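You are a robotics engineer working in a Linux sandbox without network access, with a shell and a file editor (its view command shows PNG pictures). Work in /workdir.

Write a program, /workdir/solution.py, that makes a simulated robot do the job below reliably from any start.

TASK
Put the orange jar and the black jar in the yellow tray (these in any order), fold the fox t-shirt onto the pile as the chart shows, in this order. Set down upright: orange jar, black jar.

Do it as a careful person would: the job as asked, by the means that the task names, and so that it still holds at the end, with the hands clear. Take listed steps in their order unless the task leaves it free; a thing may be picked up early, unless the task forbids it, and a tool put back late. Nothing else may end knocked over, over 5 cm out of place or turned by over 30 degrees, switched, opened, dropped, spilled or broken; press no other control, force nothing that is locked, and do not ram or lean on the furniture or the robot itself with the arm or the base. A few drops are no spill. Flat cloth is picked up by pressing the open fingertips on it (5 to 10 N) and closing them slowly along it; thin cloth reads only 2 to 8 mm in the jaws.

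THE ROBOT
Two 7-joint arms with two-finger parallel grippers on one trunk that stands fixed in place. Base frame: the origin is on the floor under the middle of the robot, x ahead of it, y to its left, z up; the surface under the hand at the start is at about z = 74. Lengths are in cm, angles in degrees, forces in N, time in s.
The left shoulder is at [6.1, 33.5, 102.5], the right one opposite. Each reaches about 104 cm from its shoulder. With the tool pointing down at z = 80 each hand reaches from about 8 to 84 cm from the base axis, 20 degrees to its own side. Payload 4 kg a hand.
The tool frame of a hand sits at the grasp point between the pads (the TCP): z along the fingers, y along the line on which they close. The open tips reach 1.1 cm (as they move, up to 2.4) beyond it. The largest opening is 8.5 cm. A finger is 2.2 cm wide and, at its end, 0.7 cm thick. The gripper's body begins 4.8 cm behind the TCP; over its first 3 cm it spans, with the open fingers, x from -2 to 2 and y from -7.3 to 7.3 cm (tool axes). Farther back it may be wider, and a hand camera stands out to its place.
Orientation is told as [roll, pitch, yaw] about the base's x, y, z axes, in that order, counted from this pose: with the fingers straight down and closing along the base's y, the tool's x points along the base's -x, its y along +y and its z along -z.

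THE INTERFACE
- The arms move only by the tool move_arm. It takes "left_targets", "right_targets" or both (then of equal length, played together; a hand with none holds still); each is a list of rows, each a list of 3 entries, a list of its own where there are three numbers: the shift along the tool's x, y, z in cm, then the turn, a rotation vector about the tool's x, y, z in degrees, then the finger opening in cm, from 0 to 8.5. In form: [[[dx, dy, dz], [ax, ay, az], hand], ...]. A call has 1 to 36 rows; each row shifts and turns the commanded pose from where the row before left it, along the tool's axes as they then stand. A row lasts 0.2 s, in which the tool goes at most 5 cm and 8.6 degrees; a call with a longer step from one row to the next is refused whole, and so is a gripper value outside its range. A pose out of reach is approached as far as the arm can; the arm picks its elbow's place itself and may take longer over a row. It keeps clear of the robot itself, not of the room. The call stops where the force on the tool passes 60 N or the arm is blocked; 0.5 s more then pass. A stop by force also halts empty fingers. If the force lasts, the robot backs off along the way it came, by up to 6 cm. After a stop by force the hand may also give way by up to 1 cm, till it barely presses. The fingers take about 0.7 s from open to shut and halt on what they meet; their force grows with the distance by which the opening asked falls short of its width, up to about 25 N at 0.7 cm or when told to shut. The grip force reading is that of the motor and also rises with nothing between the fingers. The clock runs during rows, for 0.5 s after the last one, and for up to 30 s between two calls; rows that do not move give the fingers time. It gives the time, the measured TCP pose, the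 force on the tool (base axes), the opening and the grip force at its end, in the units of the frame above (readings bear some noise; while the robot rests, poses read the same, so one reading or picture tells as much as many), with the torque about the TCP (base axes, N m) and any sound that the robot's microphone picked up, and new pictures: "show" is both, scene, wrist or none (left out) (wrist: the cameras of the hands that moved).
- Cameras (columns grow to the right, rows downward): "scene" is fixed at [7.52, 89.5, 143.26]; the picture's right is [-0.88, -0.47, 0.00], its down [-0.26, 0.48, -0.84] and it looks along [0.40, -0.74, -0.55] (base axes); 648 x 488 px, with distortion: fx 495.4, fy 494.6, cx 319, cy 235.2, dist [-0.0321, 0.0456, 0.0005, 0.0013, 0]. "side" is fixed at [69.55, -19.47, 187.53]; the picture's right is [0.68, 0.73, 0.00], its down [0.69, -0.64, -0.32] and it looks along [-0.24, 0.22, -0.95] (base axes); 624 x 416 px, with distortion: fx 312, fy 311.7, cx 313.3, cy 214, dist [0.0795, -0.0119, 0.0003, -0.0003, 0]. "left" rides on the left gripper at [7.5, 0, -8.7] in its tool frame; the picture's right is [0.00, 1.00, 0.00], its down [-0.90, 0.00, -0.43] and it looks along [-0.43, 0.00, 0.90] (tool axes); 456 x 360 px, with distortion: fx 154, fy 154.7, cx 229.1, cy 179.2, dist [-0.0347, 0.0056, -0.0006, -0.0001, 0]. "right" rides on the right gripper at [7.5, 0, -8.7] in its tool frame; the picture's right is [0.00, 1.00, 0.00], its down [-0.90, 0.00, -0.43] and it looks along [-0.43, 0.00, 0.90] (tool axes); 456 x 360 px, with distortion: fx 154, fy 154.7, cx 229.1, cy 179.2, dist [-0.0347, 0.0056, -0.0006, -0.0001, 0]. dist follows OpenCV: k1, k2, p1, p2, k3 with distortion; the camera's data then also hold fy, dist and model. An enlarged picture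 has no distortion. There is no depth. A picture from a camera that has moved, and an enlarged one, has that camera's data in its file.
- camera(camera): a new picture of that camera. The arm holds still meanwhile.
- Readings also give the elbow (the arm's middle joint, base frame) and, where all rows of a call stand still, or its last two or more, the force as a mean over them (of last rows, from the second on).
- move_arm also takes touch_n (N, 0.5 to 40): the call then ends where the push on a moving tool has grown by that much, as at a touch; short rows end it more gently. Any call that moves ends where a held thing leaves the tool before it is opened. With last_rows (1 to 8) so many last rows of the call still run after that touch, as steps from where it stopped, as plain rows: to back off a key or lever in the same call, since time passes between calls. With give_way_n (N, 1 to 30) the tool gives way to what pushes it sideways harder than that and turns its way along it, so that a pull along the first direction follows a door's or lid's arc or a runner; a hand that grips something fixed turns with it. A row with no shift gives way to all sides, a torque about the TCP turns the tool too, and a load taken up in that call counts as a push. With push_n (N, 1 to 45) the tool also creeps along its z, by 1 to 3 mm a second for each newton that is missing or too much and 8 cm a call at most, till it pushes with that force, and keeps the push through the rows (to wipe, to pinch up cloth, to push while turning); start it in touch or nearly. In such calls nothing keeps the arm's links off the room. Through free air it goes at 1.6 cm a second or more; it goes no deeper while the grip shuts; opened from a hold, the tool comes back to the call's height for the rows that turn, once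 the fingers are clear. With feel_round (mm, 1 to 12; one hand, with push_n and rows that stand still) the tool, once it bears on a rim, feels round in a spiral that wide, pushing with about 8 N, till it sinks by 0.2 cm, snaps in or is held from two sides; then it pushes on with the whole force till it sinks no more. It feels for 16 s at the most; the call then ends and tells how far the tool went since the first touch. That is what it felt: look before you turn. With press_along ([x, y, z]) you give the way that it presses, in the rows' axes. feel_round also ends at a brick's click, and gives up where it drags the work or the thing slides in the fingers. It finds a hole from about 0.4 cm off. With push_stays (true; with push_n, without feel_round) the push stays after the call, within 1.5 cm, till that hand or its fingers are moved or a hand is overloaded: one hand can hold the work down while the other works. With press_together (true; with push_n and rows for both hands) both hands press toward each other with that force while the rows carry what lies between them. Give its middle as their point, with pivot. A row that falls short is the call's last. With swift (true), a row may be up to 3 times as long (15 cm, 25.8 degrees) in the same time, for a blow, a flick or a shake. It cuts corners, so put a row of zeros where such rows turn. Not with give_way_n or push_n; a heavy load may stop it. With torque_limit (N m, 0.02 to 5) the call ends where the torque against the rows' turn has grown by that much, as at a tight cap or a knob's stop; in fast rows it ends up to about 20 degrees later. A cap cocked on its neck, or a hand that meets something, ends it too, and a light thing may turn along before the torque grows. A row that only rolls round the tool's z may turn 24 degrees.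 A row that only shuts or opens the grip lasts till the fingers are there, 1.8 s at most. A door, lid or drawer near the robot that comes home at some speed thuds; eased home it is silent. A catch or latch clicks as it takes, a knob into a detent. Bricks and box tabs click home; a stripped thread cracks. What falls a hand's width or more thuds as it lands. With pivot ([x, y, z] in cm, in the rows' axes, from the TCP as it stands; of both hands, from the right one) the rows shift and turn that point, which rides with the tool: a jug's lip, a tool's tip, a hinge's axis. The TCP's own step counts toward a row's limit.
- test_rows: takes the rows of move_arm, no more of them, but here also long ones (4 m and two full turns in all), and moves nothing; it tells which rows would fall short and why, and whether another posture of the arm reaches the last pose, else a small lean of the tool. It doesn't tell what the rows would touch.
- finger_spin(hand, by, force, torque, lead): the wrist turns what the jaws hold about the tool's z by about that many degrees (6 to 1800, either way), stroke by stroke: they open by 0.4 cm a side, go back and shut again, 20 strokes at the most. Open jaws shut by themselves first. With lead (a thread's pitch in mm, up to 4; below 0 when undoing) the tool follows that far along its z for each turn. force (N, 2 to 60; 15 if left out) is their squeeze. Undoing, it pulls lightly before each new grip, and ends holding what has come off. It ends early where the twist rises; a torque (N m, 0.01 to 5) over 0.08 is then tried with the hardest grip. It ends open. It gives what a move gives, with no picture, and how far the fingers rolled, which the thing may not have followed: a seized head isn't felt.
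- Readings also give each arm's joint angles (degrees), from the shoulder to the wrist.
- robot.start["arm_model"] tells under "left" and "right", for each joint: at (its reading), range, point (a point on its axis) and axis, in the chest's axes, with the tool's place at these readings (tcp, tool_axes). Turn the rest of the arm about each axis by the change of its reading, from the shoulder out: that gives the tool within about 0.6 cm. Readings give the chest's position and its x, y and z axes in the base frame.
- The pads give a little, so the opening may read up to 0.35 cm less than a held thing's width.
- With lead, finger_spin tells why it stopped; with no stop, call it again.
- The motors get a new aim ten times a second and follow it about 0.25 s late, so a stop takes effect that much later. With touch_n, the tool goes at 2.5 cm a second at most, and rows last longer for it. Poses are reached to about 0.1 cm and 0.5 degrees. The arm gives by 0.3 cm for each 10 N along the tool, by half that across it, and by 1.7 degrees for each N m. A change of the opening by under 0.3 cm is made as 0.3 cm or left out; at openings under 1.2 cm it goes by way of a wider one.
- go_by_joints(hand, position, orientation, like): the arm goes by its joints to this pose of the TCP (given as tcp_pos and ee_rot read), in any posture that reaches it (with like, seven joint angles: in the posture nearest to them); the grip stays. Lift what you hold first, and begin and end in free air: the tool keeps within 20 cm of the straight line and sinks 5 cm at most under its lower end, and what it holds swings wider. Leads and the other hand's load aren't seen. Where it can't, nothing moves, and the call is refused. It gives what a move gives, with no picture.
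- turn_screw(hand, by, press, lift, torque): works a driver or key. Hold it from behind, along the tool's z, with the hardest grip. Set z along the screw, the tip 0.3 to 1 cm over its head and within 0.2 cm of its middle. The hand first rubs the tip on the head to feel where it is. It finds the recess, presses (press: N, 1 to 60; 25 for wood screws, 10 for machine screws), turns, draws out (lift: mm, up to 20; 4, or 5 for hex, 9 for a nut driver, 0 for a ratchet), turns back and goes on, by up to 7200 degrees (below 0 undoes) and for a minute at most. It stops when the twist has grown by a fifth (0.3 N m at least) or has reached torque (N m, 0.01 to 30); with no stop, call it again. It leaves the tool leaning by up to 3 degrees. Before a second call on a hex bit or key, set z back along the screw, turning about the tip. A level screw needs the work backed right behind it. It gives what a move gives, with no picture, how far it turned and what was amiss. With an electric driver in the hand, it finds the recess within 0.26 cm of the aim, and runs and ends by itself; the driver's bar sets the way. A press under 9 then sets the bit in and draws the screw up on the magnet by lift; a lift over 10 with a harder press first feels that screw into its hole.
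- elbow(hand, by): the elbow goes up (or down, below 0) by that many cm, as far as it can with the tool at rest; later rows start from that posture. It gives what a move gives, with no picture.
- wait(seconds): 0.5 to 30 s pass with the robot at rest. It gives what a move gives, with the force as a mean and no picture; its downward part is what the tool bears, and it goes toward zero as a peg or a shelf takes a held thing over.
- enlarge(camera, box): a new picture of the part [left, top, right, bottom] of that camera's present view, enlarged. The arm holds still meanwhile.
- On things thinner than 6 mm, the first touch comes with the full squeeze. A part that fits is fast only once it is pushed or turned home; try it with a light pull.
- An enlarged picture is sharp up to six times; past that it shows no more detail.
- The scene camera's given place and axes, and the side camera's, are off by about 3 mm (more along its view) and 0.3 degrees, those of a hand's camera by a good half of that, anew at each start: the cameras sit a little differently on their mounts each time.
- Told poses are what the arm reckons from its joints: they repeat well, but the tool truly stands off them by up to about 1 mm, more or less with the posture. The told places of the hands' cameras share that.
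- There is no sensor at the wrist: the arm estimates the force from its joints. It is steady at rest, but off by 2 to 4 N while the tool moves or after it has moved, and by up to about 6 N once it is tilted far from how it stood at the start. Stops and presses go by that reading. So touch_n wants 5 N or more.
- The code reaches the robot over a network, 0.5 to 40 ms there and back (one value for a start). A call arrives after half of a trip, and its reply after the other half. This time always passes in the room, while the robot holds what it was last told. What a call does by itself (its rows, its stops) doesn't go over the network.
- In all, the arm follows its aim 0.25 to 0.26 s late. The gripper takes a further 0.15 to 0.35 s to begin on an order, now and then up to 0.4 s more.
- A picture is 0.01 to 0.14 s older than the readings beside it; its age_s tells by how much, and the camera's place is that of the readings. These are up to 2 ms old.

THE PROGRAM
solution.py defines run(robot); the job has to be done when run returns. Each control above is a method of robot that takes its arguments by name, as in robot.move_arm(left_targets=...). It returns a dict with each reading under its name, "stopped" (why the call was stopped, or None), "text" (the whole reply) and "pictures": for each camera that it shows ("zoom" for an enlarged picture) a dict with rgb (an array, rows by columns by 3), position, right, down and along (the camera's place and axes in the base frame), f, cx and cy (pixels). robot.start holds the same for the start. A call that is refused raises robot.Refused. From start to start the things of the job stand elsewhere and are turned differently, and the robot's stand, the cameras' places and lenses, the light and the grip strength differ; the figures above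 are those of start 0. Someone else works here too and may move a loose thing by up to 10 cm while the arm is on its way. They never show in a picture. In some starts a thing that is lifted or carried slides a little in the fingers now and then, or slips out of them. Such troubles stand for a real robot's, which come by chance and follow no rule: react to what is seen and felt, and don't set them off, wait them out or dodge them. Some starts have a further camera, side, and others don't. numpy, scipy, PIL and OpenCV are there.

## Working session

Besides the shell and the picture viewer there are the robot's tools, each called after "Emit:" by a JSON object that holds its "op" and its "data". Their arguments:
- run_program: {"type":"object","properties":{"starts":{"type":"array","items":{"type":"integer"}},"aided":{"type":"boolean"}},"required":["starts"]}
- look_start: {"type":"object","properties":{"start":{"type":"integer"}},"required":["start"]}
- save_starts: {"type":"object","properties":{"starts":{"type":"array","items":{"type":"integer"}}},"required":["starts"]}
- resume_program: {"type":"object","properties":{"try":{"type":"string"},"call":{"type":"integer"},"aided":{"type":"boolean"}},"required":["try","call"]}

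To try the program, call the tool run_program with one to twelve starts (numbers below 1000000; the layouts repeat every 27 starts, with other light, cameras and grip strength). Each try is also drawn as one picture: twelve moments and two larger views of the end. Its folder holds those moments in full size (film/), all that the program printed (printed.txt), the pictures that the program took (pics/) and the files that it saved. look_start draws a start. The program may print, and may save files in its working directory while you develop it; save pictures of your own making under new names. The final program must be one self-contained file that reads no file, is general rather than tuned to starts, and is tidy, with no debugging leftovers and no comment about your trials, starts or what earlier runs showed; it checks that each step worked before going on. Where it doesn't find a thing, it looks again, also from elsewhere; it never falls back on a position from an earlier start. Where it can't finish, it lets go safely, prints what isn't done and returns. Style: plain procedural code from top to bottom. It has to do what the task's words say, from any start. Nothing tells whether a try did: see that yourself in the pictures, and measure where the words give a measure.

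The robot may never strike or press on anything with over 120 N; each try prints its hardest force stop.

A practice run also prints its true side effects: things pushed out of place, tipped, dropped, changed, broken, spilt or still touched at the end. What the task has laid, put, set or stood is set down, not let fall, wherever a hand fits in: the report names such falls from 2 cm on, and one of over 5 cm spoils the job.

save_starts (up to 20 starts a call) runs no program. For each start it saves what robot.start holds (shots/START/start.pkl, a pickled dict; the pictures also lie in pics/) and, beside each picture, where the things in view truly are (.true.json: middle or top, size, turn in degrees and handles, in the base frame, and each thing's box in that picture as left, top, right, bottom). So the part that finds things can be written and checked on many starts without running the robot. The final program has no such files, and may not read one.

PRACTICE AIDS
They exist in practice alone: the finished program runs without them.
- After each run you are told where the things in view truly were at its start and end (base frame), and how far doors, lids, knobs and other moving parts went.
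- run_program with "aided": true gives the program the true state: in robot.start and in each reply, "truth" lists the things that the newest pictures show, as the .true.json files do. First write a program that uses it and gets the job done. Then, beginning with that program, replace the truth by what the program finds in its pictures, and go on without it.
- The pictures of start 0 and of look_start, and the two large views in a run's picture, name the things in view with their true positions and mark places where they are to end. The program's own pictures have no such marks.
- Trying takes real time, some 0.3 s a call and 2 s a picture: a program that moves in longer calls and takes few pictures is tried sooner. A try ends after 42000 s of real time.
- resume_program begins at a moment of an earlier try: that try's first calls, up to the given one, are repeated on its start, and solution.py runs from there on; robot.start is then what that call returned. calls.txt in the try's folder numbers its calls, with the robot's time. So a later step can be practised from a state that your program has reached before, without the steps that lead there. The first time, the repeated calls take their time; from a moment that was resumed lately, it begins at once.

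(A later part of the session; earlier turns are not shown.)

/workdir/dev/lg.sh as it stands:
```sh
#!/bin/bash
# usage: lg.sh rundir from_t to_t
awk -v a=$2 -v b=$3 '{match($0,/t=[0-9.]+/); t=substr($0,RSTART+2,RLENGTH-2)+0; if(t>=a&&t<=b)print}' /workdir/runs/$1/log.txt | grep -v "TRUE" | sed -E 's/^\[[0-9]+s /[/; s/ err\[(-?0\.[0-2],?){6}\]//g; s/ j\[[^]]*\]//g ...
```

View /workdir/tmp/a.jpg

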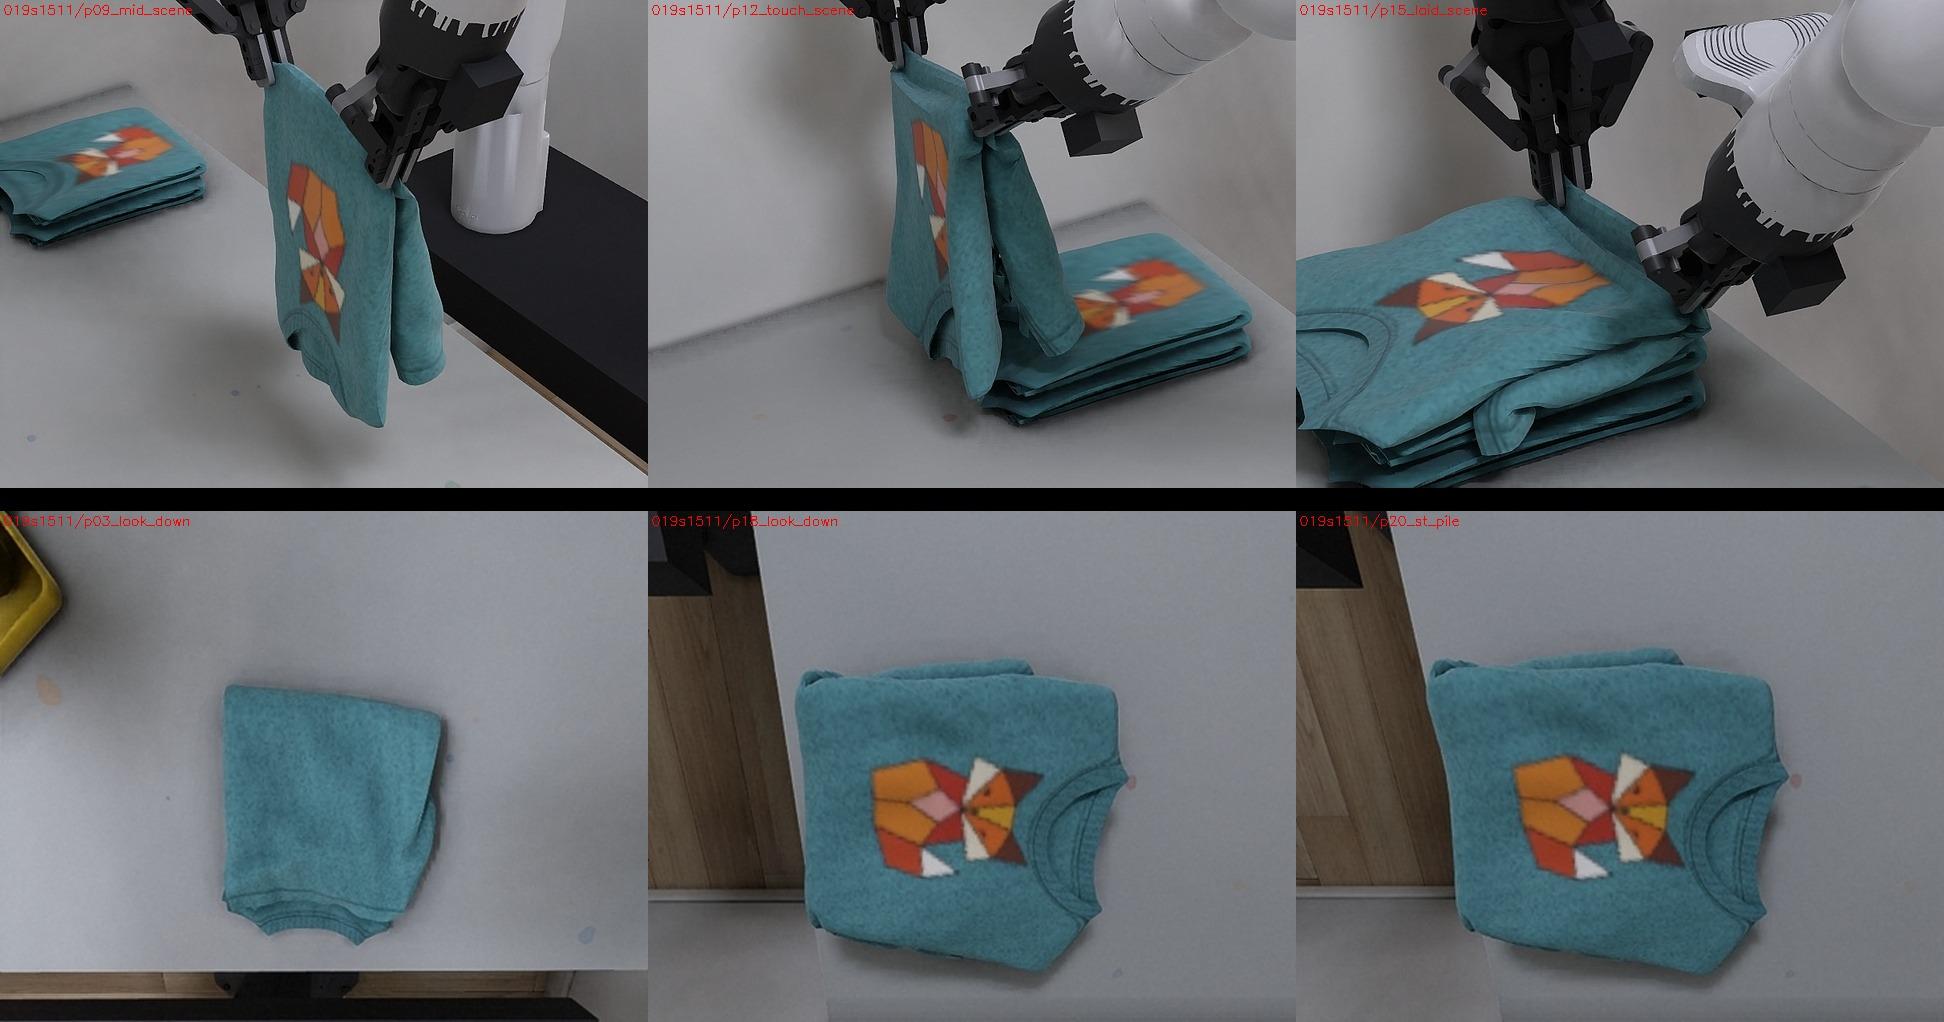

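```bash
cd /workdir
for s in 1925 1653; do t=$(grep -m1 "FIT" runs/018_start$s/log.txt | sed -E 's/.*t=([0-9.]+).*/\1/'); echo == $s $t; grep -m1 -o "'slet': [0-9.]*" runs/018_start$s/log.txt;  bash dev/lg.sh 018_start$s $t $(python3 -c "print($t+26)") 250; done; grep TRUE runs/018_start1925/log.txt | cut -c1-170 | sed -n 4,8p; ls runs/018_start1925/film; sed -n '/^def fold_hem/,/^def turn_onto/p' tmp/src_017/g_fold.py
```

```text
== 1925 127.8
'slet': 2.2
[t=127.8]   mv l [45.8,21.1,123.1,0,1.9,-0.5,8.5] F[0,-0.4,0.8] w8.48 | r [50,-18,102,-2.4,0,0,4] F[0.5,-0.6,0.5] w3.95 n 6 
[t=127.8]   pic p21_look_down
[t=127.8] FIT [53.38, 21.53, 1.92] [1.81, 1.19, 0.84, 2.72, 3.26, 1.2, 0.73]
[t=127.8] PLAN 13.57 gaps [13, 8, 6, 6, 6] r [72,26,25,33,15]>[72,35,22,29,43] tr[0,0,0,0] l [44,40,2,0,-1]>[44,22,3,14,-7] tr[0,0,0,0]
[t=133.2]   mv l [43.8,40,82,1.9,0,-1,3.4] F[-0.8,0.3,0.1] w3.44 | r [72.2,26.2,82,25.2,34.8,16.5,3.4] F[-1.3,1.8,0.1] w3.36 n 8 
[t=134.5]   mv r [72.2,26.2,76.3,25.2,33.4,15.2,3.4] err[0.2,0.1,0.2,0,0.3,0] F[0.3,-0.3,3.2] w3.36 | l [43.8,40,76.1,1.9,0,-1,3.4] err[0.2,-0.1,0.4,-0.1,0.3,-0.2] F[-2.1,1,8.8] w3.44 n 4 
[t=141.3]   mv r [72.9,24.6,76.4,25.2,33.4,15.2,0] F[-0.6,1.4,2.8] w0.25 | l [43.8,38.3,76.2,1.9,0,-1,0] err[0.3,0.1,0.5,0.1,0.4,0] F[-0.2,2.8,9.4] w0.2 n 7 
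[t=142.2]   mv r [72.9,24.6,76.4,25.2,33.4,15.2,0] F[-0.7,1.4,2.9] w0.25 | l [43.8,38.3,76.2,1.9,0,-1,0] err[0.3,0.1,0.5,0.1,0.4,0] F[-0.2,2.8,9.3] w0.2 n 2 
[t=142.2] pinched
[t=145.8]   mv r [72.1,35,77.6,22.1,28.8,42.7,0] F[-1.1,-0.1,0.2] w0.25 | l [43.8,22,77.7,3.2,14,-7.3,0] F[-1.4,-1.7,1.9] w0.2 n 11 
[t=148.4]   mv r [72.2,31.4,85.6,22.1,28.8,42.7,2.2] F[-1.6,-0.1,0.8] w2.24 | l [43.9,18.4,85.7,3.2,14,-7.3,2.2] F[-1.5,-2,0.6] w2.21 n 7 
[t=148.4] OK True
[t=150]   elbow right [37.2, 71, -9.5, 40.9, -18.6, 19.9, 0.7]
[t=153.1]   mv l [47.1,21.9,123.1,0,1.9,-0.5,8.5] F[-0.1,-0.1,-1.3] w8.51 | r [50,-18,102,22.1,0,0,2.2] err[-0.1,0.1,0,-0.3,0.1,0.1] F[0.4,0.2,-0.9] w2.24 n 7 
[t=153.1]   pic p22_look_down
[t=153.1] FIT [54.31, 25.8, 20.92] [1.68, 1.01, 0.93, 0.9, 0.08, 0.58, 0.28]
[t=153.1] PLAN 0.23 gaps [8, 6, 6, 6, 6] l [75,18,22,4,3]>[72,28,21,2,-2] tr[0,0,0,0] r [50,4,21,0,1]>[43,21,21,1,3] tr[0,0,0,0]
== 1653 127.6
'slet': 2.2
[t=127.6]   mv l [46,14.5,123.1,0,1.8,-0.8,8.5] err[0,0.2,0,0.1,0.3,-0.2] F[1.3,-1,-2] w8.47 | r [50,-20.2,102,-4.1,0,0,4] err[0,0,0,0,0.5,0.4] F[0.8,0.2,-0.3] w4.07 n 6 
[t=127.6]   pic p20_look_down
[t=127.6] FIT [53.08, 14.1, -4.68] [1.75, 0.83, 0.7, 1.22, 1.17, 1.09, 0.44]
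[t=127.6] PLAN 10.61 gaps [6, 6, 8, 8, 8] r [72,27,28,32,17]>[72,15,2,9,25] tr[0,0,0,0] l [45,33,-4,1,-1]>[44,16,-4,1,8] tr[0,0,0,0]
[t=131.4]   mv l [45.5,32.9,82,-4.3,1.4,-1.2,3.4] err[-0.1,0,0.1,-0.2,-0.3,0.2] F[-0.4,0,0.5] w3.41 | r [71.8,26.7,82,28.3,33.6,18.3,3.4] err[0,0.2,0.5,0.2,0.3,0.6] F[-0.7,2.2,1] w3.37 n 8 
[t=132.9]   mv r [71.8,26.7,76.3,28.3,32.1,17,3.4] err[0,0,0.4,-0.1,0.1,-0.1] F[-2.8,-0.3,6.7] w3.41 | l [45.5,32.9,76.2,-4.3,1.4,-1.2,3.4] err[-0.1,0,0.5,-0.3,-0.1,-0.1] F[0.5,0.1,10.2] w3.48 n 5 
[t=135.2]   mv r [72.6,25.2,76.4,28.3,32.1,17,0] err[-0.1,0.2,0.4,-0.2,0.1,0.1] F[-1.9,2.6,7.6] w0.44 | l [45.4,31.2,76.2,-4.3,1.4,-1.2,0] err[0.1,0.2,0.6,-0.3,-0.1,0.1] F[0.4,5,10.9] w0.35 n 7 
[t=136.1]   mv r [72.6,25.2,76.4,28.3,32.1,17,0] err[-0.1,0.2,0.4,-0.2,0.1,0.1] F[-1.8,2.6,8.1] w0.44 | l [45.4,31.2,76.2,-4.3,1.4,-1.2,0] err[0.1,0.2,0.6,-0.3,-0.1,0.1] F[0.4,5,11] w0.35 n 2 
[t=136.1] pinched
[t=138.8]   mv r [71.8,15.5,77.7,2,8.7,25.5,0] err[-0.2,-0.1,-0.4,-0.3,-0.2,-0.3] F[-0.8,-0.5,1.6] w0.4 | l [44.1,15.6,77.6,-4.4,1.1,8.4,0] err[-0.2,0.1,0,-0.6,-0.3,0] F[0.2,-0.2,1] w0.29 n 11 
[t=141.3]   mv r [71.3,11.8,85.3,1.7,8.5,25.2,2.2] F[-1.5,-0.3,-0.9] w2.2 | l [43.6,12.1,85.6,-5,0.8,8.4,2.2] err[0,-0.1,0,0.5,0,-0.1] F[-0.2,1,-0.9] w2.16 n 7 
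[t=141.3] OK True
[t=142.8]   elbow right [23.9, 65.5, -12.2, 38.6, -8.4, 57.3, -22]
[t=144.7]   mv l [46.9,15.4,123.1,0,1.9,-0.7,8.5] F[0.1,-0.5,-1.3] w8.51 | r [50,-19.2,102,1.7,0,0,2.2] F[0.2,1,-0.6] w2.2 n 5 
[t=144.7]   pic p21_look_down
[t=144.7] FIT [53.31, 14.12, -10.68] [1.39, 0.87, 1, 0.52, 0.86, 0.36, 0.21]
[t=144.7] PLAN 0.93 gaps [6, 6, 6, 6, 6] l [70,-2,-11,5,0]>[72,6,-10,1,-32] tr[0,0,0,0] r [39,-3,-11,4,0]>[42,16,-8,3,6] tr[0,0,0,0]
[t=148.7]   mv l [70.3,-2.3,82,-11.5,6.3,-1,3.4] err[0.1,0,0.2,0.3,-0.1,0] F[0,-1.1,0.3] w3.41 | r [38.7,-3.1,82,-10.5,4.1,0.4,3.4] err[0,-0.1,0,0.2,0,-0.3] F[-0.4,1,-0.1] w3.41 n 7 
[t=150.1]   mv l [70.3,-2.3,76.2,-11.5,4.5,-0.1,3.4] err[0.1,0,0.3,-0.1,0.3,0.3] F[0.1,2.1,5.6] w3.43 | r [38.7,-3.1,76.2,-10.5,4.1,0.4,3.4] err[0.1,0,0.3,0.2,0.2,0] F[-1.5,0.6,8.4] w3.48 n 4 
[t=152.4]   mv l [70.6,-0.7,76.3,-11.5,4.5,-0.1,0] err[0,-0.2,0.4,-0.1,0.2,-0.4] F[-1,-1,5] w0.4 | r [39,-1.4,76.3,-10.5,4.1,0.4,0] err[0.1,-0.2,0.5,0.1,0.2,-0.2] F[-2.7,-3,11.1] w0.29 n 7 
[t=153.3]   mv l [70.6,-0.7,76.3,-11.5,4.5,-0.1,0] err[0,-0.2,0.4,-0.1,0.2,-0.3] F[-1.1,-1,5.1] w0.4 | r [39,-1.4,76.3,-10.5,4.1,0.4,0] err[0.1,-0.2,0.5,0,0.1,-0.2] F[-2.5,-3,11.1] w0.29 n 2 
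[t=153.3] pinched
[269s t=75.2]     TRUE [[[64.0, -20.4, 74.2], [70.1, -24.0, 74.1], [74.5, -35.7, 74.1], [56.2, -7.2, 75.7]], [74.2, -17.7, 74.4], 0.34, 80.0]
[306s t=83.8]     TRUE [[[64.0, -20.4, 74.2], [70.1, -24.0, 74.1], [74.6, -35.7, 74.1], [56.2, -7.4, 75.2]], [74.2, -17.7, 74.5], 0.34, 80.0]
[353s t=85.1]     TRUE [[[64.0, -20.4, 74.2], [70.1, -24.0, 74.1], [75.4, -35.6, 74.4], [56.3, -7.5, 75.4]], [74.0, -16.9, 74.2], 0.33, 79.9]
[520s t=90.3]     TRUE [[[68.1, 36.1, 91.0], [67.4, 6.6, 91.6], [67.0, 1.5, 116.6], [70.7, 39.5, 117.4]], [71.4, 22.5, 105.0], 0.17, 119.1]
[573s t=92.1]     TRUE [[[67.7, 35.7, 91.6], [66.9, 6.9, 92.6], [66.7, -0.4, 116.5], [71.0, 41.2, 117.3]], [70.7, 22.7, 106.8], 0.17, 118.8]
00_0s.png
01_18s.png
02_31s.png
03_50s.png
04_68s.png
05_90s.png
06_99s.png
07_118s.png
08_141s.png
09_169s.png
10_189s.png
11_211s.png
def fold_hem(view, frame):
    """Folds the hem up to the collar."""
    courses, inwards, leaving = {}, [], []
    for hand, side in zip(HANDS, (1, -1)):
        hem = reach_along(view, frame, [10, side * 6], 0)[0]
        pin, out, opening = corner_grip(view, frame, side, hem, V["hphi"], V["hbite"])
        end = np.array([V["hend"] + hem - pin[0], pin[1] + side * V["hwide"] * unit(V["hphi"])[1]])
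        across = unit(frame[2] - side * 90)
        heading = frame[2] + out + 90
        courses[hand] = [wish(to_world(frame, pin + opening / 2 * unit(out)), 0, heading,
                              14 * (across @ unit(heading)) * unit(heading) - 4 * unit(frame[2] + out), opening)]
        for share, rise in ((0.12, 0.38), (0.3, 0.72), (0.5, 0.92), (0.7, 0.76), (0.88, 0.42), (1, 0)):
            courses[hand].append(wish(to_world(frame, pin + share * (end - pin)), max(V["hlow"], rise * (pin[0] - end[0]) / 2),
                                      heading - side * share * 1.9 * V["hphi"],
                                      (14 + 12 * rise * unit(V["hphi"])[1]) * across + share * V["hlean"] * unit(V["hphi"])[0] * unit(frame[2])))
        inwards.append(frame[2] + out + 180)
        leaving.append(frame[2] + 180 - out)
    return carry(courses, inwards, leaving, V["hbite"] + 1, pace=3.5)


def turn_onto_pile(view, frame):
```

```bash
cd /workdir && cat dev/t8.py dev/t6.py dev/fake.py dev/ed.py; for d in runs/016* runs/017* runs/018*; do s=${d##*start}; echo $((s%27)) $(grep -m1 SURVEY $d/log.txt | sed 's/.*SURVEY//'); done | sort -n | awk '!a[$1]++'
```

```text
exec(open('/workdir/dev/off.py').read())
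seen=pickle.load(open('tmp/layouts.pkl','rb'))
for k in sorted(seen):
    restore(seen[k]); out=[]
    for H,l in ((FLAT_HALF,6),(SHAKEN_HALF,15)):
        w=choose_place(H,l); p=to_world(w,np.vstack([H,H*[1,-1]])); room=clearance(np.column_stack([p,np.full(len(p),76)])); n=len(H)
        out+=[np.round(w).astype(int),room[:n].min().round(),room[n:].min().round()]
    print(k,'edge',round(state['edge']),*out)
exec(open('/workdir/dev/off.py').read()); s=open('dev/dbg.py').read(); exec(s[s.index('def log_plan'):]); exec(open('dev/fake.py').read()); exec(open(sys.argv[1]).read())
seen={}
for d in sorted(glob.glob('runs/0*')):
    if os.path.exists(d+'/log.txt') and 'SURVEY edge' in open(d+'/log.txt').read(): seen[int(d.split('start')[1])%27]=d
pickle.dump(seen,open('tmp/layouts.pkl','wb'))
for st in eval(sys.argv[2]):
    if st%27 not in seen: print(st,'no layout'); continue
    restore(seen[st%27]); state['verbose']=1; f=state['work']=choose_place(FLAT_HALF,6); O=np.vstack([FLAT_HALF,FLAT_HALF[::-1]*[1,-1]]); fake(); setV(st//27%12); print(st%27,V['phi'],end=' ')
    v={'mask':drawn(to_world(f,O))}; v['outline']=outline_of(v['mask'])
    if len(sys.argv)>3: fold_side(v,f,1), fold_side(v,f,-1)
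    v['mask']&=drawn(rectangle(f,44,18.2)); fold_onto_pile(v,f)
# a kinematic stand-in robot for offline dry runs
class Fake:
    class Refused(Exception): pass
    def __init__(s):
        s.p={'left':np.array([49.,43,106]),'right':np.array([45.,-7,110])}
        s.R={h:tool_axes(np.array([0,0,0,0,0,0,0.])) for h in HANDS}; s.w={h:8.5 for h in HANDS}; s.t=0; s.start=s.read(); s.low=[]
    def read(s):
        r={'t':round(s.t,1),'stopped':None}
        for h in HANDS:
            r[h+'_tcp_pos']=s.p[h].tolist(); r[h+'_ee_rot']=Rotation.from_matrix(s.R[h]*[-1,1,-1]).as_euler('xyz',degrees=True).tolist()
            wr=s.p[h]-31*s.R[h][:,2]; roll=wrap(bearing(s.R[h][:,0])-outward(h,wr))
            r[h+'_joint angles']=[0,25,0,75,0,85,roll*(1 if h=='right' else -1)]
            r[h+'_width']=max(s.w[h],0.3); r[h+'_grip_force']=0; r[h+'_ft_force']=[0,0,0]
            r[h+'_elbow']=((SHOULDER[h]+wr)/2+[0,0,30]).tolist()
        return r
    def move_arm(s,left_targets=None,right_targets=None,**o):
        for h,rows in (('left',left_targets),('right',right_targets)):
            for d,a,w in rows or []:
                assert norm(d)<=(15 if o.get('swift') else 5) and norm(a)<=(25.8 if o.get('swift') else 8.6) and 0<=w<=8.5,(d,a,w)
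                s.p[h]=s.p[h]+s.R[h]@d; s.R[h]=s.R[h]@Rotation.from_rotvec(a,degrees=True).as_matrix(); s.w[h]=w
        s.t+=0.5+0.2*len(left_targets or right_targets)
        return s.read()
    def elbow(s,**k): return s.read()
    def wait(s,**k): return s.read()
def log_move(ways,track):
    if state.get('verbose',0)>1: print('  mv',state['reading']['t'],*[f"{h[0]} {np.round(track[h][-1],1).tolist()} clr{min(clearance(*hand_balls(p)).min() for p in track[h]):.1f}" for h in ways])
def watch(*a,**k): pass
def fake():
    keep=dict(state); begin(Fake()); state.update({k:v for k,v in keep.items() if k not in('robot','reading','aim','opening')})
import re,glob
def sub(f,a,b):
    f=glob.glob('/workdir/src/'+f+'_*.py')[0] if len(f)==1 else f
    s=open(f).read(); assert a in s,(f,a); open(f,'w').write(s.replace(a,b))
def subfn(f,name,new):
    f=glob.glob('/workdir/src/'+f+'_*.py')[0] if len(f)==1 else f
    s=open(f).read(); m=re.search(r'^def '+name+r'\(.*?(?=^def |^# ----|\Z)',s,re.S|re.M); assert m,name
    open(f,'w').write(s[:m.start()]+(new.strip('\n')+'\n\n\n' if new.strip() else '')+s[m.end():])
0 edge 22.2 tray [55.59, 47.61, 77.01] pile [38.97, -46.62, -9.1] chart [71.98, -4.32, 6.15] shirt [70.69, -35.39]
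1 edge 22.4 tray [52.53, 43.8, 110.14] pile [40.64, -45.66, -8.03] chart [77.26, 11.77, -18.17] shirt [68.16, -35.85]
2 edge 22.8 tray [52.68, 33.29, 114.9] pile [43.88, -34.51, -0.59] chart [78.08, -5.63, -7.41] shirt [70.84, -49.34]
3 edge 23.0 tray [53.24, 26.78, 63.43] pile [39.0, -37.75, -4.37] chart [76.22, -6.72, 12.71] shirt [70.72, -40.0]
5 edge 22.6 tray [53.57, 42.15, 61.7] pile [42.0, -40.02, -15.12] chart [74.89, 2.17, -13.02] shirt [72.32, -31.21]
6 edge 27.2 tray [57.47, 49.77, 60.95] pile [42.22, -24.15, 4.27] chart [82.8, 24.42, -0.32] shirt [72.89, -14.67]
7 edge 22.4 tray [57.81, 43.42, 112.83] pile [40.27, -45.77, 22.22] chart [69.19, 1.09, -11.79] shirt [68.2, -30.93]
8 edge 27.4 tray [57.26, 54.61, 109.09] pile [46.24, -18.37, -10.12] chart [81.59, 17.64, 5.26] shirt [72.89, -27.54]
10 edge 22.4 tray [57.76, 47.48, 116.57] pile [39.14, -30.65, -3.24] chart [71.15, -1.64, -7.96] shirt [70.65, -33.81]
11 edge 27.4 tray [56.64, 34.7, 96.17] pile [46.86, -33.15, 10.57] chart [83.11, -0.43, 10.55] shirt [75.08, -33.47]
12 edge 27.2 tray [59.91, 37.85, 93.95] pile [45.61, -31.93, -23.81] chart [79.87, -7.37, -11.67] shirt [77.79, -35.25]
13 edge 22.2 tray [52.84, 46.34, 109.65] pile [40.04, -37.33, -3.15] chart [73.49, 2.05, 16.86] shirt [71.47, -29.27]
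15 edge 22.8 tray [57.32, 38.36, 71.57] pile [40.11, -33.81, 0.01] chart [78.55, -2.23, 6.47] shirt [65.6, -45.08]
16 edge 22.6 tray [53.66, 38.08, 116.57] pile [42.76, -43.39, 19.6] chart [78.4, -7.62, 0.41] shirt [70.44, -35.35]
19 edge 27.4 tray [57.22, 32.47, 72.18] pile [42.76, -49.91, -0.76] chart [81.22, -6.55, 17.65] shirt [79.01, -43.78]
20 edge 22.4 tray [56.94, 19.63, 65.56] pile [41.2, -60.57, -15.16] chart [75.29, -19.69, -7.39] shirt [70.39, -54.84]
21 edge 23.0 tray [55.18, 34.24, 109.09] pile [41.46, -40.21, 23.47] chart [81.14, -2.6, -3.11] shirt [69.93, -49.21]
22 edge 27.4 tray [59.53, 45.07, 113.2] pile [45.65, -39.69, 12.54] chart [79.59, 0.7, 3.01] shirt [72.16, -24.13]
23 edge 22.8 tray [55.9, 42.3, 90.0] pile [39.46, -46.44, 10.0] chart [73.2, 10.86, -7.13] shirt [67.77, -38.24]
24 edge 17.6 tray [51.36, 18.58, 81.38] pile [37.17, -41.63, 25.79] chart [69.31, -7.59, -8.44] shirt [63.61, -47.36]
25 edge 22.4 tray [58.12, 48.05, 105.95] pile [41.45, -36.87, 28.22] chart [73.0, 3.73, -10.49] shirt [73.43, -28.94]
26 edge 22.6 tray [55.54, 18.69, 123.69] pile [38.48, -63.99, -2.8] chart [75.8, -22.61, 10.44] shirt [69.65, -55.2]
```

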